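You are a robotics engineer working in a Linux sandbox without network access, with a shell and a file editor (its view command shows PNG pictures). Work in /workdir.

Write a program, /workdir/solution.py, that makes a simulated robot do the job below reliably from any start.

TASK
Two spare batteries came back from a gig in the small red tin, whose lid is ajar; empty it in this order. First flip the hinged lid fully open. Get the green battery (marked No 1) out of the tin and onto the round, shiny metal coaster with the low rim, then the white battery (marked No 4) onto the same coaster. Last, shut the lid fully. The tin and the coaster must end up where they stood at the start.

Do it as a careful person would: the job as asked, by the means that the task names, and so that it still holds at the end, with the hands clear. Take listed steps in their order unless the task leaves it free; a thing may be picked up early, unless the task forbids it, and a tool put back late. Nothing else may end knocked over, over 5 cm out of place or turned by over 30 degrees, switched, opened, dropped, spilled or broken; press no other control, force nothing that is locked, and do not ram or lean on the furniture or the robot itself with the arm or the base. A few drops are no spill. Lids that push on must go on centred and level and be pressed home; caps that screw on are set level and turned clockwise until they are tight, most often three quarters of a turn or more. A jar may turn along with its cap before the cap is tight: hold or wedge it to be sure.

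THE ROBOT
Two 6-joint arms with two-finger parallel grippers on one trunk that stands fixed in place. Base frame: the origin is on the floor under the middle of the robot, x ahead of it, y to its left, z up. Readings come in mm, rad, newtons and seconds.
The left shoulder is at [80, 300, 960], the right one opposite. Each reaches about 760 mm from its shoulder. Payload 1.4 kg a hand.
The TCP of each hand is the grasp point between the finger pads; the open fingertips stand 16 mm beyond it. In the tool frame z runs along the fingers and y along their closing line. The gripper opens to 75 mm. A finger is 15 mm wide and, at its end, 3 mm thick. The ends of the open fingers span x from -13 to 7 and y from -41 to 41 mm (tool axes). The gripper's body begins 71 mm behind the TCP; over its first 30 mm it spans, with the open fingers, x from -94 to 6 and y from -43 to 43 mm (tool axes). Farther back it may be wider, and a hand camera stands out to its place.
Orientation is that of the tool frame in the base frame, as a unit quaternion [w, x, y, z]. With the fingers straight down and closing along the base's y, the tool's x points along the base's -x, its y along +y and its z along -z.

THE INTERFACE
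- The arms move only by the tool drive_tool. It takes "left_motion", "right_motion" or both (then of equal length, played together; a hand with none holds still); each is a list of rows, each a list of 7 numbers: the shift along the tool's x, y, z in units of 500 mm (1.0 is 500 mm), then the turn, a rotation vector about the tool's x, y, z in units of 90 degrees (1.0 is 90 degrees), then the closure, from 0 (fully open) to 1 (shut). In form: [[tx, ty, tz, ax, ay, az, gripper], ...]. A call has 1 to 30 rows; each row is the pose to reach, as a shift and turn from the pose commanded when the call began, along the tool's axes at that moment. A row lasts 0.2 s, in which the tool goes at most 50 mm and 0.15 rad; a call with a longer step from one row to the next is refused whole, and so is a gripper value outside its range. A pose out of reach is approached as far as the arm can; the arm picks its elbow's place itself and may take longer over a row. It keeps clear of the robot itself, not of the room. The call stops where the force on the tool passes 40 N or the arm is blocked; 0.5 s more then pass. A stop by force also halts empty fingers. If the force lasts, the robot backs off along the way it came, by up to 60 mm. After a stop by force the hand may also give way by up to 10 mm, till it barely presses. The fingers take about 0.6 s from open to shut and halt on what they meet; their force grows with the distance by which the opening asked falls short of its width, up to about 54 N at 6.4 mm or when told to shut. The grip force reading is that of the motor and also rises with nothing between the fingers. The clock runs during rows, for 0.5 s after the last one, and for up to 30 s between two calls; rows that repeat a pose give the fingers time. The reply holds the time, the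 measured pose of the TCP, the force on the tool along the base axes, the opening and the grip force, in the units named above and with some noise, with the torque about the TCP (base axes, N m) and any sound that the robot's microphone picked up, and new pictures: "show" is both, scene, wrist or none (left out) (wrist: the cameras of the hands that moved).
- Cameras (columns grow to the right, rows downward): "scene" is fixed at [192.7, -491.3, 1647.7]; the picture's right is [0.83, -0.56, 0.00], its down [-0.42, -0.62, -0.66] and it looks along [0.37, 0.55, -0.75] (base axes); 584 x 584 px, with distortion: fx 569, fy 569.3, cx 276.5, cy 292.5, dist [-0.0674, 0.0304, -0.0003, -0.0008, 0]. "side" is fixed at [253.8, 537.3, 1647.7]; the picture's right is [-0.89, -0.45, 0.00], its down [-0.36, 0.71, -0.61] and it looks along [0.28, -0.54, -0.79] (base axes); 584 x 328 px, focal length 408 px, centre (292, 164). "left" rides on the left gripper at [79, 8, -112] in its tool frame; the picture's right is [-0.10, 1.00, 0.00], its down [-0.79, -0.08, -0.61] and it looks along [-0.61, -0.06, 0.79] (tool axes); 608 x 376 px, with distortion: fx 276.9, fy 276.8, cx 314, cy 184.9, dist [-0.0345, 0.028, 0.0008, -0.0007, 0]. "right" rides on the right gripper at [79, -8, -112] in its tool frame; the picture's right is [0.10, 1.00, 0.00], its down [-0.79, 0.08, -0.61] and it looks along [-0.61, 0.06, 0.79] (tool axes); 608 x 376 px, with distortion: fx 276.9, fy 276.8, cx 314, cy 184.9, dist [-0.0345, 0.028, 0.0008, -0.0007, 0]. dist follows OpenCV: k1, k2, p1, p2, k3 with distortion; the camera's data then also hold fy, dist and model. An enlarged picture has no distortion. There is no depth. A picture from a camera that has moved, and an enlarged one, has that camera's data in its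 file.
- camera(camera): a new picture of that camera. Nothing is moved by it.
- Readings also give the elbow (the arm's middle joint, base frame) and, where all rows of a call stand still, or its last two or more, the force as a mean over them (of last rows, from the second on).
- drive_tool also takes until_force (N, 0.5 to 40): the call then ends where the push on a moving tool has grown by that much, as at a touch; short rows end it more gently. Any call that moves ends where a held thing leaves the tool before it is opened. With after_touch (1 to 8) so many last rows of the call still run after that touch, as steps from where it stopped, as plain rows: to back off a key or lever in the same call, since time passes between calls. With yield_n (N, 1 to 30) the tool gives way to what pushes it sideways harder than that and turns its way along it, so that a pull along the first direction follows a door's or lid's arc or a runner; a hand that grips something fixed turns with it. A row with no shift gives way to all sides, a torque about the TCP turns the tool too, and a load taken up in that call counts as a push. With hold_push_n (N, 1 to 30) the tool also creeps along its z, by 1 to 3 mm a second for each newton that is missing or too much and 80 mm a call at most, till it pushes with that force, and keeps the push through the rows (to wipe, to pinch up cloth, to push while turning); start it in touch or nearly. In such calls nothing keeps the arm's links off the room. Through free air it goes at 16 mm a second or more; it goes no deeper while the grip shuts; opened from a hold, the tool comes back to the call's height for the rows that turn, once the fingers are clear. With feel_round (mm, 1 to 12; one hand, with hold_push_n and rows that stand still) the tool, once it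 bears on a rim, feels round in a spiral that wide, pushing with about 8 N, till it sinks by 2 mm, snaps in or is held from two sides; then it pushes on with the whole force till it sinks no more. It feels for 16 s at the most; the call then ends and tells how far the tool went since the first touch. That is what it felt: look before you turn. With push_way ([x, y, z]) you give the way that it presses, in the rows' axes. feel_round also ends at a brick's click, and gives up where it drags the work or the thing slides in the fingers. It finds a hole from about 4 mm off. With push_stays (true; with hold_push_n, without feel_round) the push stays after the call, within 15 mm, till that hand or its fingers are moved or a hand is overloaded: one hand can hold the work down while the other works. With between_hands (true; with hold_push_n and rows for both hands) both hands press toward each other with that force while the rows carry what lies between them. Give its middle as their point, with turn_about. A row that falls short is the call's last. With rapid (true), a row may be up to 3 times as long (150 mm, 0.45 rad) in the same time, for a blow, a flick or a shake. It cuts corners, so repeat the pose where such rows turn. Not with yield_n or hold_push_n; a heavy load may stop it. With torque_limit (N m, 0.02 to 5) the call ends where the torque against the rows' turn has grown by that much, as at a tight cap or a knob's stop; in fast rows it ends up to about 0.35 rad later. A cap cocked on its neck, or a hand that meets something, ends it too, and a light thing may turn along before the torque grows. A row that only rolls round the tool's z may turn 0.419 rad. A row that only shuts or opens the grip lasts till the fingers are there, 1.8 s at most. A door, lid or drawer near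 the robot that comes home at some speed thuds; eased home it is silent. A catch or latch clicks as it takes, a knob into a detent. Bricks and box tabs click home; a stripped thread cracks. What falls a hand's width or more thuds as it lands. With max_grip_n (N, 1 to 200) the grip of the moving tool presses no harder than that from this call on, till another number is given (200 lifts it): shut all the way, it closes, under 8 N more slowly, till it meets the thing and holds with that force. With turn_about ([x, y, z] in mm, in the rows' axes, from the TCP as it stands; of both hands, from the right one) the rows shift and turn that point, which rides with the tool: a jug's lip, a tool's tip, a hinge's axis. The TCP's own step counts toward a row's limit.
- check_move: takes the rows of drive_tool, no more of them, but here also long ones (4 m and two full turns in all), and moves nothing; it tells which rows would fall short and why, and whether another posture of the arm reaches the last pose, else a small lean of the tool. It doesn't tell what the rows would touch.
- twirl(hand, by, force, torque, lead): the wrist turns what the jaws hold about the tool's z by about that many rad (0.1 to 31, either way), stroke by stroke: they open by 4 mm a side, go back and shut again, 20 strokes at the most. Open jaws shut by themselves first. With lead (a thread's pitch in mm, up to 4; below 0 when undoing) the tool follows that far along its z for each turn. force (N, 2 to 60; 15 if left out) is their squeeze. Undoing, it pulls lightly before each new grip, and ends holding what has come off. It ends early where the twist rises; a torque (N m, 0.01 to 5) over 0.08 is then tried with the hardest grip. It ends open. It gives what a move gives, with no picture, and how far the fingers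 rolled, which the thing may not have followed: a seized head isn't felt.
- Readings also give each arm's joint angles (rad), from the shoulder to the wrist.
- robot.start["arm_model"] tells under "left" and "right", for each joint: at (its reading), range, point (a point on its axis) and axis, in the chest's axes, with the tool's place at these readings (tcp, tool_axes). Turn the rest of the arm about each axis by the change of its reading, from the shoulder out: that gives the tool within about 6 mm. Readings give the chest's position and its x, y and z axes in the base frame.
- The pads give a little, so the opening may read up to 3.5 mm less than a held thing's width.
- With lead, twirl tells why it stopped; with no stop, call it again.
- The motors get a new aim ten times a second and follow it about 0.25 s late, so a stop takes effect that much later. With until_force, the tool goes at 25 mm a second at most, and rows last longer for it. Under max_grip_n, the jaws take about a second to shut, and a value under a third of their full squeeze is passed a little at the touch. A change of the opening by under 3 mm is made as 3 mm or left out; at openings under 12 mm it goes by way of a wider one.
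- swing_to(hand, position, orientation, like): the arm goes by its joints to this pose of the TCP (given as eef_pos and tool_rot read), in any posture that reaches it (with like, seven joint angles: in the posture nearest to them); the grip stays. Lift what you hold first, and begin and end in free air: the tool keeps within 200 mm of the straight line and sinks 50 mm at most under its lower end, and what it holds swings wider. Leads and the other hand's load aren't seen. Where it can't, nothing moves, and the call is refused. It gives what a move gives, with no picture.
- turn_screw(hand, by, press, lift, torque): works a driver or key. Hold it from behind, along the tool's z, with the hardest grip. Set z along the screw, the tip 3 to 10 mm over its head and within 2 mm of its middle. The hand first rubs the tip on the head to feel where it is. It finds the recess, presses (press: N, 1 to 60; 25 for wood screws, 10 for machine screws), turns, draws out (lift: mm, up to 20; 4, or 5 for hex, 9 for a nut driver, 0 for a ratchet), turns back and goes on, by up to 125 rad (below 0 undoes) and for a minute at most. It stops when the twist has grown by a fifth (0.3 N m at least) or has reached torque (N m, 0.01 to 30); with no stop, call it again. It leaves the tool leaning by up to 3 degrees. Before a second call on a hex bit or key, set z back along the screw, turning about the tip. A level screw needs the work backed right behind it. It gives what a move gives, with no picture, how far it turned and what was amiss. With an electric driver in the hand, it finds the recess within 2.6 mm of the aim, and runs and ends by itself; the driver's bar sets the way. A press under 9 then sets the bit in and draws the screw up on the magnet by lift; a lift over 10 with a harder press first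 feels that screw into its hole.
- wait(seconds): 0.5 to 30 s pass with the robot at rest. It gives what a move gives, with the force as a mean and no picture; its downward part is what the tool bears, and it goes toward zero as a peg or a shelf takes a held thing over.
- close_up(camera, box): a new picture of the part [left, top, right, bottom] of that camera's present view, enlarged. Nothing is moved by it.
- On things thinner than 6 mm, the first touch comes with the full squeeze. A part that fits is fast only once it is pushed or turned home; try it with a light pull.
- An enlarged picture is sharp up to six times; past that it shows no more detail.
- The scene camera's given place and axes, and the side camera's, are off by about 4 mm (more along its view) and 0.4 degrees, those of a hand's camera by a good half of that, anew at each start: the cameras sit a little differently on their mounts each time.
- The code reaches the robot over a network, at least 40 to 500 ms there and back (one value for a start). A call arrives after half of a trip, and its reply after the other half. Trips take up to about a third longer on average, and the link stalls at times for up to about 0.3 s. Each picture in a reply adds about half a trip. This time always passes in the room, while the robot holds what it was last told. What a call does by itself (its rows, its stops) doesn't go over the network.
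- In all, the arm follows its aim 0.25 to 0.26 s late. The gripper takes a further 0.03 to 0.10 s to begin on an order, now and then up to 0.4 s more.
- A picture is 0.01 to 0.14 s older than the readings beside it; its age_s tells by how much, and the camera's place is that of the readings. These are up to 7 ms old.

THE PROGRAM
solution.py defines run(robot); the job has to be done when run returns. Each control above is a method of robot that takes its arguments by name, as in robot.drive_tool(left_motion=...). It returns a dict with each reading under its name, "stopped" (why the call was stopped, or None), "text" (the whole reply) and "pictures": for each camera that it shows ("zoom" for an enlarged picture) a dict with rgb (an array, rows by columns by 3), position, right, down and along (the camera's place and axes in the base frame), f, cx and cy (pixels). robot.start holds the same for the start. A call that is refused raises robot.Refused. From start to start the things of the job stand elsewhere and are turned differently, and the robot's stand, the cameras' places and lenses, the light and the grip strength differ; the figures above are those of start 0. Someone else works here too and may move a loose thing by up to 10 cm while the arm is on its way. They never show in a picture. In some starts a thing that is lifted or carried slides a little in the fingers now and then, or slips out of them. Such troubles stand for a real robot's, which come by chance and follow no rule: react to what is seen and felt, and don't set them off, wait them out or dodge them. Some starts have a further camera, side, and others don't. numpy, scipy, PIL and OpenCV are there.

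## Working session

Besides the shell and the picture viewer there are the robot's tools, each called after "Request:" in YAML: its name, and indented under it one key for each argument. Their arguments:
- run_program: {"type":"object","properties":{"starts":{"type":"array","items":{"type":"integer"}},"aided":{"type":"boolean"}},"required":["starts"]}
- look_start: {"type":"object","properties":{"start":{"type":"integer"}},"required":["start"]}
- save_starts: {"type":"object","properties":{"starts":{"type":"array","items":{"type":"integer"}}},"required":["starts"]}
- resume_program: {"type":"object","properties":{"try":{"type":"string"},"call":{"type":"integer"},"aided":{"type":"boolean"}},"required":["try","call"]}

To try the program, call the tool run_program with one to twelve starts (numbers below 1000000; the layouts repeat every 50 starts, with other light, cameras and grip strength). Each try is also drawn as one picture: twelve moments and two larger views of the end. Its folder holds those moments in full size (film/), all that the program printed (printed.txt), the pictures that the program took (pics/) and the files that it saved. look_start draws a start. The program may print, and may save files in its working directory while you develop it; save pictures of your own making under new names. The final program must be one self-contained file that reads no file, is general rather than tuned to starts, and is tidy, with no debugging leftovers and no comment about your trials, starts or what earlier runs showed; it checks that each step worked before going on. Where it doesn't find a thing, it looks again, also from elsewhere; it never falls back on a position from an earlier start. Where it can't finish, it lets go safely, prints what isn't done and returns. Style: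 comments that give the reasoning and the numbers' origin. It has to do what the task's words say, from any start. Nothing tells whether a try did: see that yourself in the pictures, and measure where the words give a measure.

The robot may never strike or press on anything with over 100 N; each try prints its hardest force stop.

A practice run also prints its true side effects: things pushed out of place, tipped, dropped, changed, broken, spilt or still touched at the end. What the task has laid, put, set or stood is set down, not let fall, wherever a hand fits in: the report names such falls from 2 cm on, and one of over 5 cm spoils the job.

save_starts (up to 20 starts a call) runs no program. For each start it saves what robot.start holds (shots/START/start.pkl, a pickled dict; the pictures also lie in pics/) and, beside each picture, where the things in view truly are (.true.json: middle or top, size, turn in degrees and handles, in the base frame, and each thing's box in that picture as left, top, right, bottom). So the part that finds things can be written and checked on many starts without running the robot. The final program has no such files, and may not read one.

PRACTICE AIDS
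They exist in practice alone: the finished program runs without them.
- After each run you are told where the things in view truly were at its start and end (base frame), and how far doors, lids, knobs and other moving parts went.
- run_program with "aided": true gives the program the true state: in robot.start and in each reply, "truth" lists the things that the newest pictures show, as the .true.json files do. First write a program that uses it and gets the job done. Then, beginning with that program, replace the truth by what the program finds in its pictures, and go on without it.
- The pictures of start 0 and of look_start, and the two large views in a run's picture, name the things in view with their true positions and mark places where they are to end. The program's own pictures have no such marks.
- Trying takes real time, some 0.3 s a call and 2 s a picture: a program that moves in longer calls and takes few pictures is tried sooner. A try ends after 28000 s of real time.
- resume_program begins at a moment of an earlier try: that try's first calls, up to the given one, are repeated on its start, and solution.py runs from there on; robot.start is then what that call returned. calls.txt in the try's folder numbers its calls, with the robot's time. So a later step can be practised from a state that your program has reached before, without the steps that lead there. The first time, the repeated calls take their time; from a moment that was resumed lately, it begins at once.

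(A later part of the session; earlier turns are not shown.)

```bash
cd /workdir/dev && cat p3.py
```

```text
# ----------------------------------------------------------------------------- planning
# Planners return true poses. Costs are in rough units: 1 is a slight drawback, 10 a risk.

def joints_for(x, hand, T):
    """The joint readings at which the tool really is at T."""
    error = x[ERRORS[hand]]
    return joints(hand, inv(nudge(error[6:], arm_base(hand))) @ T) - error[:6]


def lifted(hand, q, height):
    """The tool raised by the shoulder alone: always in reach, and near the desk it is straight up."""
    out = norm((forward(hand, q)[..., :3, 3] - arm_base(hand))[..., :2]) - SHOULDER_OUT
    return q - np.asarray(height / out)[..., None] * np.eye(6)[1]


def bearing(hand, point):
    x, y = point[:2] - arm_base(hand)[:2]
    return np.arctan2(y, x)


def box_skin(box, step):
    """Points on a box's faces; a box thinner than a third of the step gets one layer."""
    axes = [np.linspace(a, b, int(np.ceil((b - a) / step)) + 1) if b - a > step / 3 else [(a + b) / 2]
            for a, b in box.T]
    points = np.stack(grid(*axes), 1)
    return points[np.any([np.isin(points[:, i], (axis[0], axis[-1])) for i, axis in enumerate(axes)], 0)]


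TIN_WALLS = np.array([p for p in box_skin(TIN_BOX, 5.0) if (np.abs(p[:2]) == TIN_BOX[1, :2]).any()])
LID_SKIN = np.vstack([box_skin(box, 5.0) for box in LID_BOXES])


def lid_balls(x, angle):
    return with_radius(carry(tin_frame(x) @ lid_frame(angle), LID_SKIN), 0.6)


def coaster_balls(x):
    return with_radius(coaster_centre(x) + np.vstack([circle(COASTER_RADIUS, z, 72) for z in (4, COASTER_TOP)]), 0.0)


def obstacles(x, batteries=(), with_lid=True):
    """The tin and the batteries as balls. The coaster counts as a raised part of the floor."""
    balls = [with_radius(carry(tin_frame(x), TIN_WALLS), 0.5)]
    return np.vstack(balls + [lid_balls(x, x[LID])] * with_lid + [battery.balls() for battery in batteries])


def headroom(x, T, balls, margin=0.0):
    """How high the lowest of some balls that ride on the tool is above what lies under it."""
    points = carry(T, balls[:, :3])
    return (points[..., 2] - balls[:, 3] - floor_under(x, points, margin)).min(-1)


def gap(hand, width, T, balls, held=None):
    """Least distance from the hand, and the battery that it holds, to the balls."""
    points = ((balls[:, :3] - T[..., None, :3, 3]) @ T[..., :3, :3]).astype(np.float32)
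    distance = hand_distance(hand, width, points)
    if held:
        distance = np.minimum(distance, held.distance(points))
    return (distance - balls[:, 3]).min(-1)


def clearance(x, hand, width, T, balls, held=None):
    outline = np.vstack([finger_outline(width), bulk_outline(hand)] + ([held.balls()] if held else []))
    return np.minimum(gap(hand, width, T, balls, held), headroom(x, T, outline))


def squeeze(room, scale):
    """The cost of having only this much room: 10 at none, and not allowed below that."""
    return np.where(room >= 0, 10 * np.exp(-np.maximum(room, 0) / scale), np.inf)


def strain(x, hand, T):
    """The cost of nearing a joint's limit, which leaves no room to correct the pose."""
    q = joints_for(x, hand, T)
    return 0.5 * squeeze(np.minimum(q - JOINT_LOW, JOINT_HIGH - q).min(-1), 0.12)


def cheapest(cost, slow_cost, most=600):
    """The least total and its index. The slow part is only worked out where it can matter."""
    order = np.argsort(cost)[:most]
    best = np.inf, 0
    for k in range(0, len(order), 40):
        index = order[k:k + 40]
        if cost[index[0]] >= best[0]:
            break
        total = cost[index] + slow_cost(index)
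        best = min(best, (total.min(), index[total.argmin()]))
    return best


def fill_in(hand, via, step):
    """Joint angles along straight lines through the via points, one for each row of a move."""
    path = []
    for a, b in zip(via, via[1:]):
        T = forward(hand, np.linspace(a, b, 9))
        parts = inv(T[:-1]) @ T[1:]
        # 0.11 rad a row leaves room for corrections under the limit of 0.15.
        count = int(8 * max(norm(parts[:, :3, 3]).max() / step, norm(to_rotvec(parts[:, :3, :3])).max() / 0.11)) + 1
        path += list(np.linspace(a, b, count + 1)[1:])


DROOP = 20.0        # a held battery may tilt in the fingers, which brings one end this much lower


def plan_route(x, hand, start, end, width, balls, held, room):
    """Via points for the lowest way that keeps `room` mm clear, or as much as its ends have."""
    best = -np.inf, None
    for rise, fall in sorted(itertools.product((0, 15, 35, 70, 120), repeat=2), key=sum):
        via = [start, lifted(hand, start, rise), lifted(hand, end, fall + DROOP * bool(held)), end]
        T = true_pose(x, hand, np.vstack([start, fill_in(hand, via, 10.0)]))
        free = clearance(x, hand, width, T, balls, held)
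        need = np.minimum(*(free[k] - 1 + 0.25 * norm(T[:, :3, 3] - T[k, :3, 3]) for k in (0, -1)))
        best = max(best, ((free - np.minimum(need, room)).min(), via), key=lambda way: way[0])
        if best[0] >= 0:
            break
    return best[1]


def plan_look(x, hand, q, target, balls, room, shunned):
    """A pose from which the hand's camera sees the target well, past the fingers and the lid.

    The camera keeps away from the shunned places, from where looking has led nowhere before.
    """
    heading, lean, roll, distance = grid(deg(np.arange(-40, 41, 20)), deg(np.arange(0, 81, 10)),
                                         deg(np.arange(-100, 101, 25)), [190, 230, 280, 350, 420])
    R = attitude(bearing(hand, target) + heading, lean, roll)
    mount = camera_mount(hand)
    # 18 degrees above the picture's middle: the fingers fill its lower half.
    sight = R @ (mount[:3, :3] @ [0, -np.sin(deg(18)), np.cos(deg(18))])
    eye = target - distance[:, None] * sight
    T = pose(R, eye - R @ mount[:3, 3])
    hidden = hits_box(tin_frame(x) @ lid_frame(x[LID]), LID_BOXES[0] * 1.2, target, -sight) & (x[LID] > deg(60))
    cost = (strain(x, hand, T) + 8 * (1 + sight[:, 2]) + distance / 80 + 10 * hidden
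            + 0.4 * np.abs(joints_for(x, hand, T) - q).sum(1)
            + sum(4 * np.exp(-(norm(eye - place) / 50)**2) for place in shunned)
            + 0.1 * np.maximum(T[:, 0, 3] - target[0], 0))       # things stand at the back of the desk
    total, k = cheapest(cost + squeeze(headroom(x, T, finger_outline(FULL_WIDTH)) - room, 5),
                        lambda i: squeeze(clearance(x, hand, FULL_WIDTH, T[i], balls) - room, 5))
    return total, T[k]


def finger_skin():
    """Points on the last 40 mm of the shut fingers."""
    z, across, side = grid(np.arange(16, -25, -2.5), np.linspace(0, 1, 6), [-1, 1])
    flare, thick = np.interp(z, FINGER_Z, FINGER_FLARE), np.interp(z, FINGER_Z, FINGER_THICK)
    return np.stack([FINGER_EDGE + across * (flare - FINGER_EDGE), side * thick, z], 1)


def plan_stroke(x, hand, batteries, goal):
    """Poses that turn the lid to the goal angle with the shut fingers: four to come, the stroke, four to go.

    The hand keeps its attitude while its tip follows one spot of the lid round the hinge.
    It comes and goes along its own axis: being tapered, the fingers touch nothing that way.
    """
    way = np.sign(goal - x[LID])                   # opening pushes from inside, shutting from outside
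    angles = np.linspace(x[LID], goal, 2 + int(abs(goal - x[LID]) / deg(13)))
    lids = tin_frame(x) @ lid_frame(angles)
    # The spots lie at least 12 mm inside the lid's edges, so that the tip can't slip off.
    heading, lean, roll, along, lever = grid(deg(np.arange(-45, 46, 15)), deg(np.arange(10, 81, 10)),
                                             deg(np.arange(-100, 101, 25)), [-34, -17, 0, 17, 34], [44, 52])
    R = attitude(bearing(hand, x[TIN]) + heading, lean, roll)
    T = pose(R, carry(lids, np.stack([along, -lever, 0 * lever], 1)) - R @ FINGERTIP)
    keep = np.isfinite(strain(x, hand, T[[0, -1]]).max(0)) & (headroom(x, T[[0, -1]], bulk_outline(hand)).min(0) > 0)
    T, along, lever = T[:, keep], along[keep], lever[keep]

    # Back each pose off along the lid's normal till the fingers just touch the lid.
    depth = np.zeros(T.shape[:2])
    for k, lid in enumerate(lids):
        skin = carry(inv(lid) @ T[k], finger_skin())
        for low, high in LID_BOXES:
            over = ((skin[..., :2] > low[:2] - 1.2) & (skin[..., :2] < high[:2] + 1.2)).all(-1)
            face = low[2] if way > 0 else high[2]
            depth[k] = np.maximum(depth[k], (over * way * (skin[..., 2] - face)).max(-1))
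    push = way * lids[:, None, :3, 2]
    T = shifted(T, -depth[..., None] * push)
    stand_off = 4.0
    near = shifted(T, -stand_off * push)
    back = [pose(np.eye(3), [0, 0, -k]) for k in (15, 30, 50)]
    coming, going = ([near[k]] + [near[k] @ shift for shift in back] for k in (0, -1))
    path = np.array([*coming[::-1], *T, *going])
    fixed = obstacles(x, batteries, with_lid=False)

    def slow_cost(i):
        # Standing off should open a like gap; where it doesn't, the touch is a glancing one.
        loose = np.min([gap(hand, 0, near[k, i], lid_balls(x, angles[k])) for k in (0, len(angles) // 2, -1)], 0)
        outside = np.minimum(*(gap(hand, 0, path[k, i], lid_balls(x, angles[k])) for k in (0, -1)))
        free = gap(hand, 0, path[[1, 2, 3, 4, 5, -6, -5], :][:, i], fixed).min(0)
        return squeeze(loose - 1, 2) + squeeze(free - 1, 3) + squeeze(outside - 6, 5)

    cost = (strain(x, hand, path).max(0) + squeeze(headroom(x, path, bulk_outline(hand)).min(0), 6)
            + 0.15 * depth.max(0) + 0.15 * depth[-1] + np.abs(along) / 40 + 60 / lever)
    total, k = cheapest(cost, slow_cost)
    return total, path[:, k] if np.isfinite(total) else None


def pushes(x, thing):
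    """Pushes toward a thing's first place: direction, offset from its middle, length, the turn it gives, and cost.

    Pushed at one point the thing veers off in time, so a push is 40 mm at the most.
    """
    back, angle = way_back(x, thing), turn_back(x, thing)
    if not angle:                               # through the middle; it may go aslant, round the other thing
        straight, length = np.arctan2(back[1], back[0]), norm(back) / np.ceil(norm(back) / 40)
        return [(straight + slant, 0.0, length * np.cos(slant), 0.0, 8 * slant**2)
                for slant in deg([0, -25, 25, -50, 50])]
    # Square on a wall, 12 mm from its end. The tin turns like a thing that slides on its four corners.
    directions, offsets = x[YAW] + deg([0, 90, 180, 270]), -np.sign(angle) * (TIN_BOX[1, [1, 0, 1, 0]] - 12)
    angles = -40 * offsets / (norm(TIN_BOX[1, :2])**2 + offsets**2)
    # Its middle goes about 30 mm. Away from the robot is worse, as it may get too far to be pushed back.
    astray = 30 * turn(2, directions)[:, :, 0] - back
    costs = (norm(astray) + np.maximum(astray[:, 0], 0)) / 10 - 20 * np.abs(angles)
    return list(zip(directions, offsets, [40.0] * 4, angles, costs))


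def plan_shove(x, hand, thing, batteries):
    """The cost, poses and turn of sliding the coaster or the shut tin toward its first place with the shut fingers.

    The poses are: behind the thing, touching it, and at the end of the push.
    """
    own, other = (obstacles(x), coaster_balls(x)) if thing == "tin" else (coaster_balls(x), obstacles(x))
    riding = np.vstack([own] + [cell.balls() for cell in batteries if place_of(x, cell.centre) == thing])
    other = np.vstack([other] + [cell.balls() for cell in batteries if place_of(x, cell.centre) != thing])
    centre = frame_of(x, thing)[:3, 3]
    heading, lean, roll = grid(deg(np.arange(-60, 61, 15)), deg(np.arange(0, 65, 8)), deg(np.arange(-100, 101, 20)))
    R = attitude(bearing(hand, centre) + heading, lean, roll)
    tips = (R @ FINGERTIP) * [1, 1, 0] + (R[:, 2] @ finger_skin().T).min(1)[:, None] * UP      # they slide on the mat

    def plan(direction, offset, length, angle, drawback):
        line = turn(2, direction)
        way, aim = line[:, 0], centre + offset * line[:, 1]
        along, across, _ = ((own[:, :3] - aim) @ line).T
        spot, flanks = own[(np.abs(across) < 4) & (along < 0)], own[np.abs(across) > 14]
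        T = pose(R, aim - 85 * way - tips)
        for _ in range(10):                     # close in till the fingers touch the spot
            T = shifted(T, gap(hand, 0, T, spot)[:, None] * way)
        path = np.array([shifted(T, by * way) for by in (-8, 0, length)])

        def slow_cost(i):
            coming = gap(hand, 0, descent(x, hand, path[0, i]), riding).min(0)
            free = gap(hand, 0, path[:, i], other).min(0)
            touch = np.minimum(gap(hand, 0, T[i], flanks), gap(hand, 0, T[i], riding) + 3)
            return squeeze(coming - 2, 2) + squeeze(free - 2, 4) + 0.3 * squeeze(touch, 1)

        passing = np.vstack([own[:, :2] + part * length * way[:2] for part in (0.5, 1)])
        room = cdist(passing, other[:, :2]).min() - other[:, 3].max()
        cost = (strain(x, hand, path).max(0) + squeeze(headroom(x, T, bulk_outline(hand)), 4)
                + drawback + squeeze(room - 3, 3))
        total, k = cheapest(cost, slow_cost)
        return total, path[:, k], angle

    return min(itertools.starmap(plan, pushes(x, thing)), key=lambda planned: planned[0])


PAD = np.array([0.0, 0.0, 10.0])        # the middle of the fingers' contact with a lying battery
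RELEASE_WIDTH = 17.8                    # narrow, but the jaws may leave out a change of under 3 mm
BACKING_WIDTH = 27.0                    # the hand strays by up to 5 mm as it backs off along a battery
SLIGHT_OVERHANG = 2.0                   # an end that sticks out no more than this is left so
HOVER = 30.0                            # clears the tin's wall by 12 mm
PLAIN_BATTERY = Battery(np.zeros(3), np.eye(3)[0])      # a battery in its own frame


class Grip:
    """A way to hold a lying battery: the fingers lean out along it, with their tips on the floor.

    The battery's middle sticks out by `offset` beyond the fingers, which adds to the reach.
    """

    def __init__(self, hand, lean, offset):
        R = attitude(0.0, lean)
        self.hand = hand
        # The tool's pose in the battery's frame, and the battery in the tool's.
        self.pose = pose(R, [-offset - R[0] @ PAD, 0, -CELL_RADIUS - R[2] @ [FINGER_EDGE, 0, FINGERTIP[2]]])
        self.battery = PLAIN_BATTERY.moved(inv(self.pose))
        # How far the fingers reach forward past the battery's near end.
        self.overlap = CELL_HALF + carry(self.pose, NOSE)[0, 0]
        # Moderate leans leave the camera most room and view; central grips hold best.
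        self.cost = abs(lean - deg(30)) / deg(25) + (offset / 15)**2


GRIPS = [Grip(*entry) for entry in itertools.product(SIDE, deg([15, 25, 35, 43, 50]), (-15, -8, 0, 9, 15, 21))]


def descent(x, hand, T):
    """The poses that the tool passes on its way down to T."""
    return true_pose(x, hand, np.array([lifted(hand, joints_for(x, hand, T), rise) for rise in (0, 8, 18, HOVER)]))


def plan_pick(x, grip, battery, others):
    """The cost, tool pose and opening for taking a battery with a given grip."""
    hand, pad = grip.hand, carry(grip.pose, PAD[None])[0, 0]
    # A hand that is askew or a little aside still works: closing brings the battery into line. The more
    # askew it is, the nearer to the middle it has to grip, or one finger would pass the battery's end.
    skews = deg([7, 14, 22, 32, 43, 55])
    skews = skews[abs(pad) + 33 * skews < CELL_HALF + 9.5]
    end, skew, aside, width = grid([-1, 1], np.r_[0, skews, -skews], [0, -1.5, 1.5, -3, 3], [20.0, 24, 32, 40, 48])
    axis = end[:, None] * battery.axis
    R = turn(2, np.arctan2(axis[:, 1], axis[:, 0]) + skew)
    T = pose(R, battery.centre + pad * (axis - R[:, :, 0]) + aside[:, None] * R[:, :, 1]) @ grip.pose
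    fixed = obstacles(x)

    def slow_cost(i):
        coming = gap(hand, width[i, None], descent(x, hand, T[i]), fixed).min(0)
        # The fingers have to stay clear as they shut, too, or they might have the tin's wall between them.
        shutting = [gap(hand, between, T[i], fixed) for between in (CELL_RADIUS + width[i, None] / 2, 2 * CELL_RADIUS)]
        cost = squeeze(np.min([coming, *shutting], 0), 3)
        # Swinging into line, the battery may shove the light tin aside by a few mm.
        cost += 0.5 * squeeze(gap(hand, 2 * CELL_RADIUS, T[i], fixed, grip.battery) + 6, 2)
        # What counts is that the tips get past the batteries' widest part. They roll aside, so 2 mm of overlap can do.
        for cell in (battery, *others):
            cost += 2 * squeeze(gap(hand, width[i, None], shifted(T[i], 5 * UP), cell.balls()) + 2, 1.5)
        return cost

    cost = (grip.cost + strain(x, hand, T) + squeeze(headroom(x, T, bulk_outline(hand)), 4)
            + 12 * np.abs(skew) + np.abs(aside) / 4 + (width - 20) / 100)
    total, k = cheapest(np.where(width * np.cos(skew) > 2 * CELL_RADIUS, cost, np.inf), slow_cost)
    return total, T[k], width[k]


def overhang(x, frames):
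    """How far the near end of a battery with this frame sticks out over the coaster's edge."""
    return norm(frames[..., :2, 3] - CELL_HALF * frames[..., :2, 0] - x[COASTER]) - COASTER_RADIUS


def plan_release(x, grip, spots, spot_cost, others):
    """The cost and tool pose for laying a held battery on one of the spots (battery frames).

    Upright, the hand's camera meets the desk before the arm is at full stretch. Twisting the
    hand about the battery adds up to 70 mm of reach, but then the lower fingertip props the
    battery up, and let go it rolls till the upper fingertip stops it. Beyond about 25 degrees
    that one is too high, unless the fingers stay outside the coaster's edge and can go lower.
    """
    twists = deg([0, 12, 20, 26, 31, 35, 40, 45, 50])
    k, twist, slope = grid(np.arange(len(spots)), np.r_[twists, -twists[1:]], deg([0, -3, -6]))
    hand, T = grip.hand, spots[k] @ pose(turn(1, slope) @ turn(0, twist), np.zeros(3)) @ grip.pose
    keep = np.isfinite(strain(x, hand, T))
    T, k, twist, slope = T[keep], k[keep], twist[keep], slope[keep]
    # The ends of the fingers; the coaster's edge may be 2.5 mm nearer to them than it seems.
    ends = finger_slices(RELEASE_WIDTH)[:, -1]
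    tips = np.linspace(ends[:, :2], ends[:, 2:], 6, axis=1).reshape(2, -1, 3)
    resting = -headroom(x, T, grip.battery.balls())
    propped = np.maximum(-headroom(x, T, with_radius(tips.reshape(-1, 3), 0.0), 2.5) - resting, 0)
    roll_way = (propped * np.tan(twist))[:, None] * spots[k, :3, 1]
    T = shifted(T, (resting + propped)[:, None] * UP - roll_way)
    upper_tip = np.maximum(*(carry(T, tip)[..., 2].min(1) for tip in tips)) - floor_under(x, spots[k, :3, 3])
    upper_tip += np.minimum(propped, 2.5)       # a finger that opens against the floor kicks the hand up
    # If the hand bobs up as it opens, the battery gets away under that tip: 1 time in 15 by 20 to 30 mm.
    along, across, _ = ((spots[k, :3, 3] - coaster_centre(x))[:, None] @ spots[k, :3, :3])[:, 0].T
    runway = np.sqrt(np.maximum(COASTER_RADIUS**2 - along**2, 0)) - np.sign(twist) * across
    runway[~on_coaster(x, spots[k, :3, 3])] = np.inf
    widest = np.where(overhang(x, spots[k]) > SLIGHT_OVERHANG, BACKING_WIDTH, RELEASE_WIDTH)
    fixed = obstacles(x)

    def slow_cost(i):
        cost = squeeze(gap(hand, RELEASE_WIDTH, descent(x, hand, T[i]), fixed, grip.battery).min(0), 3)
        for other in others:
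            cost += squeeze(gap(hand, widest[i, None], T[i], other.balls()), 2)
        return cost

    cost = (spot_cost[k] + strain(x, hand, T) + 0.5 * squeeze(headroom(x, T, bulk_outline(hand)), 4)
            + twist**2 * (6 + 8 * squeeze(runway, 12)) + 0.7 * propped + squeeze(2 * CELL_RADIUS - 2 - upper_tip, 1.5) + 18 * np.abs(slope))
    total, best = cheapest(cost, slow_cost)
    return total, T[best] if np.isfinite(total) else None


def coaster_spots(x, grip, others):
    """Places on the coaster and their costs."""
    others = [other for other in others if on_coaster(x, other.centre)]
    aside = np.array([0, 6, 11, 15, 19, 22, 25, 28] if others else [0, 3, 8, 12])
    askew, along, across = grid(deg(np.arange(-48, 49, 8)), [0, -6, -12, -17, -21, -26, -29, -32, -35],
                                np.union1d(aside, -aside))
    R = turn(2, bearing(grip.hand, x[COASTER]) + askew)
    middle = coaster_centre(x) + (COASTER_TOP + CELL_RADIUS) * UP
    spots = pose(R, middle + along[:, None] * R[:, :, 0] + across[:, None] * R[:, :, 1])
    # An end that sticks out over the edge takes a push, for which the fingers have to get behind it.
    cost = np.minimum(0.25 * squeeze(1 - overhang(x, spots), 4), grip.overlap**2 / 60)
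    cost += squeeze(COASTER_RADIUS - 6 - np.hypot(along, across), 2.5)      # or the battery would tip
    if others:
        lane = np.outer(np.linspace(4 - CELL_HALF, CELL_HALF + 10, 15), [1, 0, 0])      # with room for that push
        apart = others[0].distance(carry(spots, lane)).min(1) - CELL_RADIUS
        cost += (across / 18)**2 + squeeze(apart - 3, 3)
    else:
        # The first battery leaves the side that is nearer to the arm for the second one, as far as it can.
        nearer = np.where(askew == 0, -np.abs(across), across * np.sign(askew))
        cost += np.where(nearer > 3, np.inf, (nearer + 12) / 3.5)
    return spots[np.isfinite(cost)], cost[np.isfinite(cost)]


def relay_spots(x, taker, others):
    """Places on the bare mat near the tin and the coaster where a grip can take over, and their costs."""
    ahead, aside, yaw = grid(np.arange(-120, 41, 20), np.arange(-225, 226, 25), deg(np.arange(-45, 46, 15)))
    places = (x[TIN] + x[COASTER]) / 2 + np.stack([ahead, aside], 1)
    lying = [other.centre[:2] for other in others if place_of(x, other.centre) == "mat"]
    things = np.array([x[TIN], x[COASTER], x[FIRST_COASTER], *lying])
    apart = norm(places - things[:, None])
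    # 90 mm leaves 10 mm past the tin's corner. The mat is only known to be there, and free, close to the
    # things on it: the desk may end right in front of them.
    keep = (apart.min(0) > 90) & (apart[:3].min(0) < 140) & (places[:, 0] > (things[:3, 0] - [45, 15, 15]).min())
    spots = pose(turn(2, yaw), np.column_stack([places, np.full(len(yaw), x[DESK] + CELL_RADIUS)]))[keep]
    takeover = spots @ taker.pose
    cost = 2 * strain(x, taker.hand, takeover) + squeeze(gap(taker.hand, 32, takeover, obstacles(x)) - 5, 12)
    cost += apart[:2, keep].sum(0) / 150
    best = np.argsort(cost)[:80]
    return spots[best], cost[best]


def plan_carry(x, battery, others):
    """The grip to take a battery with, and the one to lay it on the coaster with.

    They differ where no one grip suits both ends; the battery then changes grips on the mat.
    The first is None where the battery can't be taken, and both where the coaster can't be reached.
    """
    picks = np.array([plan_pick(x, grip, battery, others)[0] for grip in GRIPS])
    releases = np.array([plan_release(x, grip, *coaster_spots(x, grip, others), others)[0] for grip in GRIPS])
    direct, taker = (picks + releases).argmin(), (releases + [grip.cost for grip in GRIPS]).argmin()
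    # A battery that already lies on the mat is only laid there again if nothing else will do.
    detour = 1000 if place_of(x, battery.centre) == "mat" else 6
    if picks[direct] + releases[direct] < picks.min() + releases[taker] + detour:
        return GRIPS[direct], GRIPS[direct]
    if not np.isfinite(picks.min() + releases[taker]):
        return None, GRIPS[taker] if np.isfinite(releases[taker]) else None
    spots = relay_spots(x, GRIPS[taker], others)
    giver = min(np.argsort(picks)[:8], key=lambda k: picks[k] + plan_release(x, GRIPS[k], *spots, others)[0])
    return GRIPS[giver], GRIPS[taker]


def plan_drag(x, hand, battery, others):
    """The cost, the fingers' poses and the battery's shift for drawing it nearer with the shut fingers on its back.

    Rolled on its side, the hand can lean out till it is nearly level, and so reaches 100 mm further
    than any grip. The battery is drawn along its axis, the one way that it doesn't roll. It follows
    a finger that hooks over its far end, but only a fifth of the way one that merely strokes it.
    """
    out = turn(2, bearing(hand, battery.centre))[:, 0]
    way = -np.sign(battery.axis @ out) * battery.axis
    heading, lean, roll, along, length = grid(deg(np.arange(-30, 31, 10)), deg(np.arange(40, 73, 4)),
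                                              deg([-102, -90, -78, -66, 66, 78, 90, 102]),
                                              [CELL_HALF, 12, 0, -10, -20], [20, 40, 60])
    R = attitude(bearing(hand, battery.centre) + heading, lean, roll)
    # The lower finger's back, 7 mm behind its tip.
    back = R @ [-3, 0, FINGERTIP[2] - 7] - 4 * np.sign(R[:, 2, 1:2]) * R[:, :, 1]
    T = pose(R, battery.centre - along[:, None] * way + CELL_RADIUS * UP - back)
    path = np.array([shifted(T, part * length[:, None] * way) for part in np.linspace(0, 1, 4)])
    shift = np.where(along == CELL_HALF, length, np.minimum(length, CELL_HALF + 7 + along) / 5)
    fixed = np.vstack([obstacles(x, others), coaster_balls(x)])
    ahead = np.arange(5, 65, 5.0)
    free = cdist(battery.centre + (CELL_HALF - 4 + ahead[:, None]) * way, fixed[:, :3]) - fixed[:, 3] - CELL_RADIUS
    room = np.interp(shift, ahead, np.minimum.accumulate(free.min(1)))
    room[battery.centre[0] + shift * way[0] < x[FIRST_TIN][0] - 70] = -np.inf       # the desk may end soon after that
    # A finger that slants sideways may slip off.
    cost = (strain(x, hand, path).max(0) + squeeze(headroom(x, path, bulk_outline(hand)).min(0), 4)
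            + squeeze(room + 4, 2) + 8 * R[:, 2, 0]**2 + 100 / (-shift * (way @ out) + 1))
    total, k = cheapest(cost, lambda i: squeeze(gap(hand, 0, path[:, i], fixed).min(0) - 1, 3))
    return total, path[:, k], shift[k] * way
```

```bash
cd /workdir/dev && cat p4.py
```

```text
# ------------------------------------------------------------------------------ one arm

# How far friction keeps each moving joint behind its command, as fitted to the readings.
PLAY = deg([0.17, 0.75, 0.4, 0.2, 0.4, 0.25])
# mm a row: in free air, with a battery, near things, and where a jolt would set a battery rolling.
FAST, CARRYING, SLOW, GENTLE = 30.0, 15.0, 5.0, 2.0
# N; a battery weighs 0.25 N and its can is steel. Told to hold with 1 N, the jaws keep about 6 N by their own friction.
LOOSE_GRIP, LIGHT_GRIP, FIRM_GRIP = 1, 10, 30


class Arm:
    """Moves one arm through joint readings, keeping track of the pose it was told to take."""

    def __init__(self, robot, hand):
        self.robot, self.hand = robot, hand
        self.mount = camera_mount(hand)
        self.closure, self.held = 0.0, None
        self.raised = self.anchored = self.calibrated = False
        self.read(robot.start)
        self.command = self.reading
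        # Parked over the place where it starts, which is known to be free, and 130 mm above the desk.
        place = self.reading[:3, 3]
        self.home = joints(hand, pose(attitude(bearing(hand, place), deg(25)), [place[0] + 30, place[1], 1060]))

    def read(self, reply):
        R = Rotation.from_quat(np.roll(reply[self.hand + "_tool_rot"], -1)).as_matrix()
        self.reading = pose(R, np.array(reply[self.hand + "_eef_pos"]))
        self.q, self.width = joints(self.hand, self.reading), reply[self.hand + "_width"]

    def play(self, commands, **options):
        """Run one row for each commanded pose. Returns why the arm stopped early, if it did."""
        for first in range(0, len(commands), 25):       # 25 rows stay under half a turn
            part = np.array(commands[first:first + 25])
            steps = inv(self.command) @ part
            rows = np.column_stack([steps[:, :3, 3] / 500, to_rotvec(steps[:, :3, :3]) / (np.pi / 2),
                                    np.full(len(part), self.closure)])
            reply = self.robot.drive_tool(**{self.hand + "_motion": rows.tolist()}, **options)
            self.read(reply)
            if reply["stopped"]:
                # A stop resets the command, but as the hand then gives way, it is only known to about 10 mm.
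                self.command, self.anchored = self.reading, False
                return reply["stopped"]
            self.command = part[-1]
        return None

    def anchor(self):
        """Rows only ever shift the last command; an absolute move makes it known exactly."""
        quaternion = np.roll(Rotation.from_matrix(self.command[:3, :3]).as_quat(), 1)
        self.read(self.robot.swing_to(hand=self.hand, position=self.command[:3, 3].tolist(),
                                      orientation=quaternion.tolist()))
        self.anchored = True

    def follow(self, via, step):
        """Go through the via points, leading each joint by as much as friction holds it back."""
        told = joints(self.hand, self.command)
        lead = np.clip(told - self.q, -deg(1.5), deg(1.5))
        path, last = [told], self.q
        for q in fill_in(self.hand, [self.q, *via], step):
            # A joint at rest keeps the lead that was measured; one that moves takes up its play.
            lead = lead + np.minimum(np.abs(q - last) / PLAY, 1) * (np.sign(q - last) * PLAY - lead)
            # Asked for more than the joints can do, the arm would lose track of its command.
            path.append(np.clip(q + lead, JOINT_LOW - 0.04, JOINT_HIGH + 0.04))
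            last = q
        path = [told, *fill_in(self.hand, path, 1.4 * step)]
        # Ease into the end, so that the arm has come to rest when it is read.
        ending = [path[-1] + rest * (path[-2] - path[-1]) for rest in (0.4, 0.1, 0, 0)]
        stopped = self.play(forward(self.hand, np.array(path[1:-1] + ending)))
        if stopped:
            raise Mishap(f"the {self.hand} arm {stopped}")

    def miss(self, q):
        """What is still lacking from the tool's place to that of the readings q."""
        return forward(self.hand, q)[:3, 3] - self.reading[:3, 3]

    def settle(self, q, height_tolerance):
        """Correct to 1.2 mm sideways. The shoulder sticks and slips, so height can't be had as exactly."""
        for _ in range(3):
            if norm(self.miss(q) / [1.2, 1.2, height_tolerance]) > 1:
                self.follow([q], SLOW)

    def sink_to(self, q):
        """Come down on a pose. Aiming 4 mm deeper makes sure of the touch and presses with about 2 N."""
        self.follow([lifted(self.hand, q, -4.0)], SLOW)
        if self.miss(q)[2] < -8:        # on top of a battery or a wall it would stay 12 mm or more too high
            raise Mishap(f"the {self.hand} hand came down on something")

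    def holds_battery(self):
        """The pads give by up to 3.5 mm."""
        return self.closure == 1 and 2 * CELL_RADIUS - 4 < self.width < 2 * CELL_RADIUS + 1.5

    def set_opening(self, width, **options):
        self.closure = 1 - width / FULL_WIDTH
        self.play([self.command] * 2, **options)

    def come_to_rest(self):
        """Near full stretch the elbow may hunt for 10 s after a new command, and the hand bobs by 3 mm with it."""
        last = np.inf
        for _ in range(15):
            angles = np.array(self.robot.wait(seconds=0.5)[self.hand + "_joint angles"])
            if np.abs(angles - last).max() < 0.005:     # they are read in steps of 0.002 rad
                return
            last = angles

    def let_go(self):
        """Free a loosely held battery without a jolt. Out of a hard squeeze the jaws would kick the hand up."""
        self.play([self.reading])               # once it no longer presses, friction keeps the arm where it is
        self.come_to_rest()
        self.set_opening(RELEASE_WIDTH)
        if self.width < RELEASE_WIDTH - 2:
            self.set_opening(RELEASE_WIDTH + 2, max_grip_n=LIGHT_GRIP)
        self.robot.wait(seconds=1.0)            # for the battery to come to rest between the fingers

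    def rise_to_home(self):
        """The hands may start below the desk's edge, so straight up comes first."""
        start = self.command
        heights = np.arange(0, 1000 - start[2, 3], 20.0)
        self.play([shifted(start, height * UP) for height in heights])
        self.raised = True
        self.follow([self.home], FAST)
        self.anchor()
```

```bash
cd /workdir/dev && sed -n 1,270p p5.py
```

```text
# ------------------------------------------------------------------------------ the job

THINGS = {"tin": (TIN, tin_candidates), "coaster": (COASTER, coaster_candidates)}
ROUNDS = 24                                 # for each step; a relay takes three, drawing a battery near up to ten


class Job:
    def __init__(self, robot):
        self.robot = robot
        self.arms = {hand: Arm(robot, hand) for hand in SIDE}
        self.active = self.arms["left"]         # the arm that moved last
        self.fixed_cameras = [camera for camera in ("scene", "side") if camera in robot.start["pictures"]]
        self.estimate = Estimate.initial()
        self.batteries = {}                     # where each colour was last seen or laid
        self.lid_guesses = [LID_AJAR]
        self.eye, self.shunned = None, []       # where the last look was taken from, and those that didn't help
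        self.load = None                        # the colour in hand, its grip, and the grip for the coaster
        self.regrip = False                     # the battery in hand wouldn't land, so it is to be taken anew
        self.shoves_left = dict.fromkeys(THINGS, 9)      # 10 cm take three, and so do 50 degrees

    @property
    def x(self):
        return self.estimate.x

    def obstacles(self):
        return obstacles(self.x, self.batteries.values())

    def others(self, colour):
        return [battery for other, battery in self.batteries.items() if other != colour]

    def middle(self, thing):
        return np.r_[self.x[TIN], self.x[DESK] + 25] if thing == "tin" else coaster_centre(self.x) + COASTER_TOP * UP

    # ---- moving

    def take_over(self, arm):
        """Only one arm is over the desk at a time. On its first call it rises and checks its camera."""
        if arm is not self.active:
            self.park(self.active)
        self.active = arm
        if not arm.raised:
            views = [self.view(arm.hand, self.robot.start["pictures"][arm.hand])]
            arm.rise_to_home()
            arm.mount = calibrate_mount(arm.hand, views + [self.picture(arm.hand)])
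        elif not arm.anchored:
            self.park(arm)
            arm.anchor()

    def travel(self, arm, q, room=15.0):
        via = plan_route(self.x, arm.hand, arm.q, q, max(arm.width, 0), self.obstacles(), arm.held, room)
        arm.follow(via[1:], CARRYING if arm.held else FAST)

    def park(self, arm):
        if arm.raised and norm(arm.miss(arm.home)) > 25:
            self.travel(arm, arm.home, 25.0)

    def home_in(self, arm, place, relative, rise=0.0):
        """Take the hand to `rise` mm over a pose given in a place's frame, and correct it by sight.

        Returns the joint readings for the pose itself.
        """
        def goal():
            return joints_for(self.x, arm.hand, frame_of(self.x, place) @ relative)

        self.travel(arm, lifted(arm.hand, goal(), rise), 12.0 if arm.held else 15.0)
        for _ in range(3):
            # From this low the coaster's rim is a thin ellipse, half of it hidden: less of it has to fit.
            if place in THINGS and not self.confirm(place, arm.hand, 0.55 if place == "tin" else 0.45):
                raise Mishap(f"the {place} is not where it was")
            q = lifted(arm.hand, goal(), rise)
            off = norm(arm.miss(q)[:2])
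            arm.settle(q, 8.0 if rise else 3.0)
            if off < 2.5:
                break
        return goal()

    # ---- looking

    def view(self, camera, picture):
        if camera in self.fixed_cameras:
            given = pose(np.stack([picture[axis] for axis in ("right", "down", "along")], 1), picture["position"])
            return View(camera, picture, lambda x: nudge(x[ERRORS[camera]], given[:3, 3]) @ given)
        arm = self.arms[camera]
        q, mount = arm.q, arm.mount
        view = View(camera, picture, lambda x: true_pose(x, camera, q) @ mount)
        parts = [*finger_slices(arm.width).reshape(2, -1, 3), corners(*BODY)] + ([arm.held.hull()] if arm.held else [])
        return view.without(carry(inv(mount), part) for part in parts)

    def picture(self, camera):
        return self.view(camera, self.robot.camera(camera=camera)["pictures"][camera])

    def close_up(self, camera, point, radius):
        """An enlarged picture of what lies within the radius of a point."""
        whole = self.view(camera, self.robot.start["pictures"][camera])      # only for its geometry
        size = np.array(whole.free.shape[::-1])
        half = size * np.clip(radius * whole.scale(self.x, point) / size[1], 1 / 12, 1 / 2)
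        centre = np.clip(whole.project(self.x, point[None])[0], half, size - half)
        box = [int(edge) for edge in (*(centre - half), *(centre + half))]
        return self.view(camera, self.robot.close_up(camera=camera, box=box)["pictures"]["zoom"])

    def fit(self, thing, view, prior, any_yaw=False):
        if view.camera in SIDE:
            prior = prior.loosened(ERRORS[view.camera], ARM_DRIFT)
        if thing == "coaster":
            hulls = [carry(inv(view.place(self.x)), battery.hull()) for battery in self.batteries.values()]
            fitted, quality = fit_coaster(view.without(hulls), prior)
        else:
            # The tin is not quite its model, so each side of it tells slightly different angles.
            prior = prior.loosened([YAW, LID], deg([0.2, 0.5]))
            yaws = prior.x[YAW] + deg(np.arange(0, 360, 15) if any_yaw else [0])
            fitted, quality = fit_tin(view, prior, yaws, self.lid_guesses)
        return fitted, quality, prior.surprise(fitted)

    def adopt(self, fitted):
        """Take over a new estimate; the batteries go along with what they lie on."""
        for colour, battery in self.batteries.items():
            place = place_of(self.x, battery.centre)
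            self.batteries[colour] = battery.moved(frame_of(fitted.x, place) @ inv(frame_of(self.x, place)))
        self.estimate = fitted

    def confirm(self, thing, camera, least=0.7):
        """Refine the estimate with a close-up and return it. None if the thing is not where it was."""
        view = self.close_up(camera, self.middle(thing), 75)
        fitted, quality, surprise = self.fit(thing, view, self.estimate)
        if quality < least or surprise > 6:
            return None
        self.adopt(fitted)
        if thing == "tin":
            self.lid_guesses = [self.x[LID]]
        return view

    def overviews(self):
        """Sets of pictures to search in: first those to be had without moving, then the hands' from over the desk."""
        yield map(self.picture, self.fixed_cameras + [self.active.hand] * self.active.raised)
        for ahead, hand in itertools.product((540, 660), SIDE):
            self.go_look(self.arms[hand], np.array([ahead, 60 * SIDE[hand], self.x[DESK]]), 110)
            yield [self.picture(hand)]

    def search(self, thing):
        """Find a thing with no regard to where it was."""
        index, candidates = THINGS[thing]
        unknown = self.estimate.loosened(index, [100, 100])
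        if thing == "tin":
            unknown = unknown.loosened([YAW, LID], [1, 1])
        for views in self.overviews():
            best = None, 0.72                   # other round things fit the coaster's rim by up to 0.7
            for view, place in ((view, place) for view in views for _, place in candidates(view, self.x)):
                close = self.close_up(view.camera, np.r_[place, self.x[DESK] + 15], 90)
                fit = self.fit(thing, close, unknown.with_values(index, place), any_yaw=True)
                best = max(best, fit, key=lambda fit: fit[1])
                if best[1] > 0.9:
                    break
            if best[0]:
                return self.adopt(best[0])
        raise Mishap(f"the {thing} was not found")

    def go_look(self, arm, target, room):
        self.take_over(arm)
        cost, T = plan_look(self.x, arm.hand, arm.q, target, self.obstacles(), room, self.shunned)
        if np.isfinite(cost):
            if not arm.held:
                arm.closure = 0.0
            self.travel(arm, joints_for(self.x, arm.hand, T), room)
            self.eye = (T @ arm.mount)[:3, 3]

    def inspect(self, thing, arm):
        """Measure a thing with a hand's camera and return the picture. If it isn't there, search for it."""
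        if not arm.calibrated and thing == "coaster":
            self.inspect("tin", arm)            # its outline tells far more than a circle does
        # Till the arm's error is known, the hand may be 25 mm from where it seems to be.
        self.go_look(arm, self.middle(thing), 20 if arm.calibrated else 45)
        view = self.confirm(thing, arm.hand, 0.6 if thing == "tin" else 0.7)      # glare blurs the lid's edges
        if not view:
            # Either the thing has moved, or the arm's error is not what it seemed.
            self.estimate = self.estimate.loosened(ERRORS[arm.hand], ARM_SPREAD / 3)
            self.search(thing)
            raise Mishap(f"the {thing} was not seen where it was expected")
        arm.calibrated = True
        return view

    def spot(self, colour, view, places, around, radius):
        """Whether the picture shows the battery lying at one of these places. If so, it is noted there."""
        battery, score = find_battery(view, self.x, colour, around, radius, self.batteries.get(colour))
        if score < LEAST_SCORE[colour] or place_of(self.x, battery.centre) not in places:
            return False
        self.batteries[colour] = battery
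        return True

    def last_place(self, colour):
        return place_of(self.x, self.batteries[colour].centre) if colour in self.batteries else "tin"

    def examine(self, thing, arm, wanted=None):
        """Measure the tin or the coaster and the batteries that lie there. Returns their colours."""
        view = self.inspect(thing, arm)
        colours = [colour for colour in PAINT if colour == wanted or self.last_place(colour) == thing]
        return [colour for colour in colours if self.spot(colour, view, [thing], self.middle(thing), 35)]

    def spot_on_mat(self, colour, arm, around):
        self.go_look(arm, around, 30)
        for thing in THINGS:                    # whichever is in sight tells where the camera is
            self.confirm(thing, arm.hand)
        return self.spot(colour, self.close_up(arm.hand, around, 80), ["mat"], around, 55)

    def locate(self, colour, arm):
        """Measure a battery: where it should be, else wherever it has got to."""
        expected = self.last_place(colour)
        if expected == "mat":
            self.inspect("tin", arm)            # it stands close by, and emptying it may have shifted it
            if self.spot_on_mat(colour, arm, self.batteries[colour].centre):
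                return
        for thing in sorted(THINGS, key=lambda thing: thing != expected):
            if colour in self.examine(thing, arm, colour):
                return
        between = np.r_[(self.x[TIN] + self.x[COASTER]) / 2, self.x[DESK]]
        for view in itertools.chain.from_iterable(self.overviews()):
            if view.camera in self.fixed_cameras:
                view = self.close_up(view.camera, between, 220)
            # On the coaster it needn't be measured closely, and its glare may well have hidden it from the hand.
            if self.spot(colour, view, ["mat", "coaster"], between, 220):
                if self.last_place(colour) == "coaster" or self.spot_on_mat(colour, arm, self.batteries[colour].centre):
                    return
        raise Mishap(f"the {colour} battery was not found")

    def survey(self):
        for thing in THINGS:
            self.search(thing)
            for camera in self.fixed_cameras:
                self.confirm(thing, camera)
        self.estimate = self.estimate.with_first_places()
        return True

    # ---- keeping the tin and the coaster in their places

    def astray(self, thing):
        """Whether it is further from its first place than handling explains. Batteries on it make a push a risk."""
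        loaded = any(self.last_place(colour) == thing for colour in self.batteries)
        return norm(way_back(self.x, thing)) > (20 if loaded else 10) or turn_back(self.x, thing) != 0

    def put_back(self, thing):
        """True once the thing stands in its first place, or can't be got there; otherwise it gets a push toward it."""
        if not self.astray(thing) or not self.shoves_left[thing]:
            return True
        cost, hand = min((plan_shove(self.x, hand, thing, self.batteries.values())[0], hand) for hand in SIDE)
        if not np.isfinite(cost):
            return True
        if self.load:
            self.lay(aside=True)
            return False
        arm = self.arms[hand]
        self.shoves_left[thing] -= 1
        self.examine(thing, arm)
        cost, path, angle = plan_shove(self.x, hand, thing, self.batteries.values())
        if not np.isfinite(cost):
            raise Mishap(f"there is no way to push the {thing}")
        path = inv(frame_of(self.x, thing)) @ path
        arm.set_opening(0.0, max_grip_n=LIGHT_GRIP)
        arm.sink_to(self.home_in(arm, thing, path[0], HOVER))
        behind, touching, end = frame_of(self.x, thing) @ path
        index, push = THINGS[thing][0], (end - touching)[:3, 3]
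        self.adopt(self.estimate.with_values([*index, YAW], np.r_[self.x[index] + push[:2], self.x[YAW] + angle]))
        self.jog(thing, 8.0)
        via = joints_for(self.x, hand, np.array([touching, end]))
        arm.follow(via, GENTLE)
        # Dragging on the mat holds the soft arm back by up to 8 mm; any more is a snag, not to be forced.
        lag = np.clip(arm.miss(via[1]) @ unit(push), 0, 8)
        arm.follow([joints_for(self.x, hand, shifted(end, lag * unit(push)))], GENTLE)
        clear = joints_for(self.x, hand, shifted(behind, push))
        arm.follow([clear, lifted(hand, clear, HOVER)], SLOW)
        self.examine(thing, arm)
```

```bash
cd /workdir/dev && sed -n 270,510p p5.py
```

```text
        self.examine(thing, arm)
        return False

    # ---- the lid

    def swing_lid(self, goal):
        """True once the lid is seen to be at the goal angle; otherwise it gets a push toward it."""
        def there():
            # A picture tells the angle to about 0.6 degrees; only the shut lid can be pressed against its stop.
            return self.x[LID] > goal - deg(1.5) if goal else self.x[LID] < deg(1)

        arm = self.active
        if not there():
            arm = self.arms[min(SIDE, key=lambda hand: plan_stroke(self.x, hand, self.batteries.values(), goal)[0])]
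        self.inspect("tin", arm)
        if there():
            return True
        cost, path = plan_stroke(self.x, arm.hand, self.batteries.values(), goal)
        if not np.isfinite(cost):
            raise Mishap("there is no way to push the lid")
        path, opening = inv(tin_frame(self.x)) @ path, goal > self.x[LID]
        arm.set_opening(0.0, max_grip_n=LIGHT_GRIP)
        self.home_in(arm, "tin", path[0])
        path, outward = tin_frame(self.x) @ path, (tin_frame(self.x) @ lid_frame(goal))[:3, 2]
        via = joints_for(self.x, arm.hand, path)
        # Unseen, the fingertip is good to about 4 mm: opening stops 5 mm short, shutting aims 6 mm further (3 N).
        end = joints_for(self.x, arm.hand, shifted(path[-5], (-5 if opening else -6) * outward))
        self.lid_guesses = np.linspace(self.x[LID], goal, 5)
        self.estimate = self.estimate.loosened([*TIN, YAW, LID], [3, 3, deg(3), 1])
        arm.follow(via[1:4], SLOW)
        arm.settle(via[3], 3.0)
        arm.follow(via[4:-5], SLOW)
        arm.follow([end], GENTLE)
        self.estimate = self.estimate.with_values(LID, goal)
        if opening:
            self.ease_lid(arm, goal, outward)
        arm.follow(via[-4:] + arm.q - via[-5], SLOW)
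        return False

    def ease_lid(self, arm, goal, outward):
        """The last degrees go by sight: against the stop, a push too light to feel (under 1 N) would tip the tin."""
        for _ in range(6):
            if not self.confirm("tin", arm.hand, 0.55) or self.x[LID] > goal - deg(0.7):
                return
            # The tip is 44 mm or more from the hinge, so this push can't be too long.
            T = shifted(true_pose(self.x, arm.hand, arm.q), 38 * (goal - self.x[LID]) * outward)
            self.estimate = self.estimate.loosened([*TIN, LID], [0.5, 0.5, deg(5)])
            arm.follow([joints_for(self.x, arm.hand, T)], SLOW)

    # ---- the batteries

    def move_battery(self, colour):
        """True once the battery is seen lying on the coaster; otherwise it is brought one leg nearer."""
        if not self.put_back("coaster"):
            return False
        if self.load:
            for thing in THINGS:                        # laying it down went wrong
                self.examine(thing, self.active)
        else:
            self.locate(colour, self.active)
            battery = self.batteries[colour]
            if on_coaster(self.x, battery.centre, -10.0):       # nearer to the edge it may tip or roll off
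                return True
            if in_tin(self.x, battery.centre) and self.x[LID] < LID_OPEN - deg(10):
                self.swing_lid(LID_OPEN)
                return False
            grip, taker = plan_carry(self.x, battery, self.others(colour))
            if not grip:
                if on_coaster(self.x, battery.centre):
                    return True
                if not taker:
                    raise Mishap("the coaster is out of reach")
                self.draw_near(colour)
                return False
            # The hand that does it has to see both ends of the way itself.
            self.examine("coaster", self.arms[grip.hand])
            self.locate(colour, self.arms[grip.hand])
            self.pick(colour, grip, taker)
        self.lay(aside=self.regrip)
        return False

    def draw_near(self, colour):
        """Draw a battery that has fallen or rolled beyond every grip back toward the robot."""
        def plan(hand):
            return plan_drag(self.x, hand, self.batteries[colour], self.others(colour))

        arm = self.arms[min(SIDE, key=lambda hand: plan(hand)[0])]
        self.locate(colour, arm)
        cost, path, shift = plan(arm.hand)
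        if self.last_place(colour) != "mat" or not np.isfinite(cost):
            raise Mishap(f"the {colour} battery is out of reach")
        arm.set_opening(0.0, max_grip_n=LIGHT_GRIP)
        arm.sink_to(self.home_in(arm, "mat", inv(frame_of(self.x, "mat")) @ path[0], HOVER))
        self.batteries[colour] = self.batteries[colour].moved(pose(np.eye(3), shift))
        via = joints_for(self.x, arm.hand, path[1:])
        arm.follow(lifted(arm.hand, via, -14.0), SLOW)      # about 4 N, as the arm rides 6 mm high in drawing back
        arm.follow([lifted(arm.hand, via[-1], HOVER)], SLOW)

    def pick(self, colour, grip, taker):
        arm, battery = self.arms[grip.hand], self.batteries[colour]
        cost, T, width = plan_pick(self.x, grip, battery, self.others(colour))
        if not np.isfinite(cost):
            raise Mishap(f"there is no way to take the {colour} battery")
        place = place_of(self.x, battery.centre)
        self.take_over(arm)
        arm.set_opening(width)
        q = self.home_in(arm, place, inv(frame_of(self.x, place)) @ T, HOVER)
        arm.sink_to(q)
        arm.set_opening(0.0, max_grip_n=FIRM_GRIP)
        self.jog(place)
        if not arm.holds_battery():
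            closed_to = arm.width
            arm.set_opening(width)
            raise Mishap(f"the fingers closed to {closed_to:.0f} mm instead of on the {colour} battery")
        cap_ahead = np.sign(grip.battery.moved(T).axis @ battery.axis)
        arm.held, self.load = Battery(grip.battery.centre, cap_ahead * grip.battery.axis), (colour, grip, taker)
        del self.batteries[colour]
        self.regrip = False
        arm.follow([lifted(arm.hand, q, HOVER + DROOP)], SLOW)      # or it might hook the tin's wall

    def lay(self, aside=False):
        """Lay the battery in hand on the coaster or, if told to or its grip doesn't suit that, on the mat."""
        colour, grip, taker = self.load
        arm, others = self.arms[grip.hand], self.others(colour)
        choices = [coaster_spots(self.x, grip, others), relay_spots(self.x, taker, others)]
        for spots in choices if grip is taker and not aside else choices[::-1]:
            _, T = plan_release(self.x, grip, *spots, others)
            if T is not None:
                break
        else:
            raise Mishap(f"there is no way to lay the {colour} battery down")
        place = place_of(self.x, arm.held.moved(T).centre)
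        self.take_over(arm)
        q = self.home_in(arm, place, inv(frame_of(self.x, place)) @ T, HOVER)
        if not arm.holds_battery():
            raise Mishap(f"the {colour} battery slipped out of the fingers")
        # Held this loosely, a battery that has tilted in the fingers comes level as it lands.
        arm.set_opening(0.0, max_grip_n=LOOSE_GRIP)
        self.jog(place)
        try:
            arm.sink_to(q)
        except Mishap:
            self.regrip = True
            raise
        arm.let_go()
        T = true_pose(self.x, arm.hand, q)
        self.batteries[colour] = arm.held.moved(T)
        arm.held = self.load = None
        if place == "coaster" and overhang(self.x, grip.battery.moved(T).frame()) > SLIGHT_OVERHANG:
            q = self.push_in(colour, grip, q)
        arm.follow([lifted(arm.hand, q, HOVER)], SLOW)

    def push_in(self, colour, grip, q):
        """Slide the battery just let go in over the coaster's edge, by its end.

        It doesn't roll that way, and the shut fingers need hardly reach further than they did in
        holding it. Takes and returns the joint readings that the arm is to be at.
        """
        arm = self.arms[grip.hand]
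        T = true_pose(self.x, arm.hand, q)
        laid = grip.battery.moved(T).frame()
        way, push = laid[:3, 0], min(overhang(self.x, laid) + 5, grip.overlap + 4)
        end = np.r_[(laid[:3, 3] - CELL_HALF * way)[:2], self.middle("coaster")[2] + CELL_RADIUS]
        # No higher than the end's middle, or the fingers may ride up on it and tip the battery.
        touching = shifted(T, np.minimum(end - carry(T, NOSE)[0], [np.inf, np.inf, 0]))
        behind, pushed, clear = joints_for(self.x, arm.hand, shifted(touching, np.outer([-6, push, push - 8], way)))
        arm.set_opening(BACKING_WIDTH)
        arm.follow([joints_for(self.x, arm.hand, shifted(T, -(grip.overlap + 7) * way))], GENTLE)
        arm.set_opening(0.0, max_grip_n=LIGHT_GRIP)
        arm.settle(behind, 3.0)
        self.batteries[colour] = self.batteries[colour].moved(pose(np.eye(3), push * way))
        arm.follow([pushed], GENTLE)
        arm.follow([clear], GENTLE)
        return clear

    def jog(self, place, by=2.0):
        """The tin and the coaster are light: fingers at work on them shift them by some mm and degrees."""
        if place == "tin":
            self.estimate = self.estimate.loosened([*TIN, YAW], [by, by, deg(by)])
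        elif place == "coaster":
            self.estimate = self.estimate.loosened(COASTER, [by, by])

    # ---- when things go wrong

    def back_off(self):
        for arm in self.arms.values():
            if arm.held and not arm.holds_battery():
                arm.held = self.load = None
        arm = self.active
        if arm.raised and true_pose(self.x, arm.hand, arm.q)[2, 3] < self.x[DESK] + 60:
            arm.follow([lifted(arm.hand, arm.q, 25.0)], SLOW)

    def repeat(self, step):
        """Run a step, which looks before it acts, till it sees that it is done."""
        for _ in range(ROUNDS):
            try:
                if step():
                    return
            except (Mishap, self.robot.Refused) as mishap:
                print("Trying again:", mishap)
                if self.eye is not None:
                    self.shunned.append(self.eye)
                with contextlib.suppress(Mishap, self.robot.Refused):
                    self.back_off()
        raise Failed("it went wrong too often")

    def leave(self):
        """True once nothing is in a hand and the hands are clear of the desk."""
        if self.load:
            self.lay(aside=True)
        self.park(self.active)
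        return True


def run(robot):
    job = Job(robot)

    def both_on_coaster():
        return job.move_battery("green") and job.move_battery("white")

    steps = [("find the tin and the coaster", job.survey),
             ("open the lid", lambda: job.swing_lid(LID_OPEN)),
             ("lay the green battery on the coaster", lambda: job.move_battery("green")),
             ("lay the white battery on the coaster", both_on_coaster),
             ("shut the lid", lambda: job.swing_lid(0.0) and job.put_back("tin")),
             ("see that both batteries still lie on the coaster", both_on_coaster)]
    try:
        while steps:
            job.repeat(steps[0][1])
            print("Done:", steps.pop(0)[0])
        for thing in filter(job.astray, THINGS):
            print(f"Not done: putting the {thing} back in its place")
    except Failed as reason:
        print(f"Stopped, as {reason}. Not done:", "; ".join(name for name, _ in steps))
    try:
        job.repeat(job.leave)
    except Failed as reason:
        print(f"Not done: taking the hands clear, as {reason}.")
```

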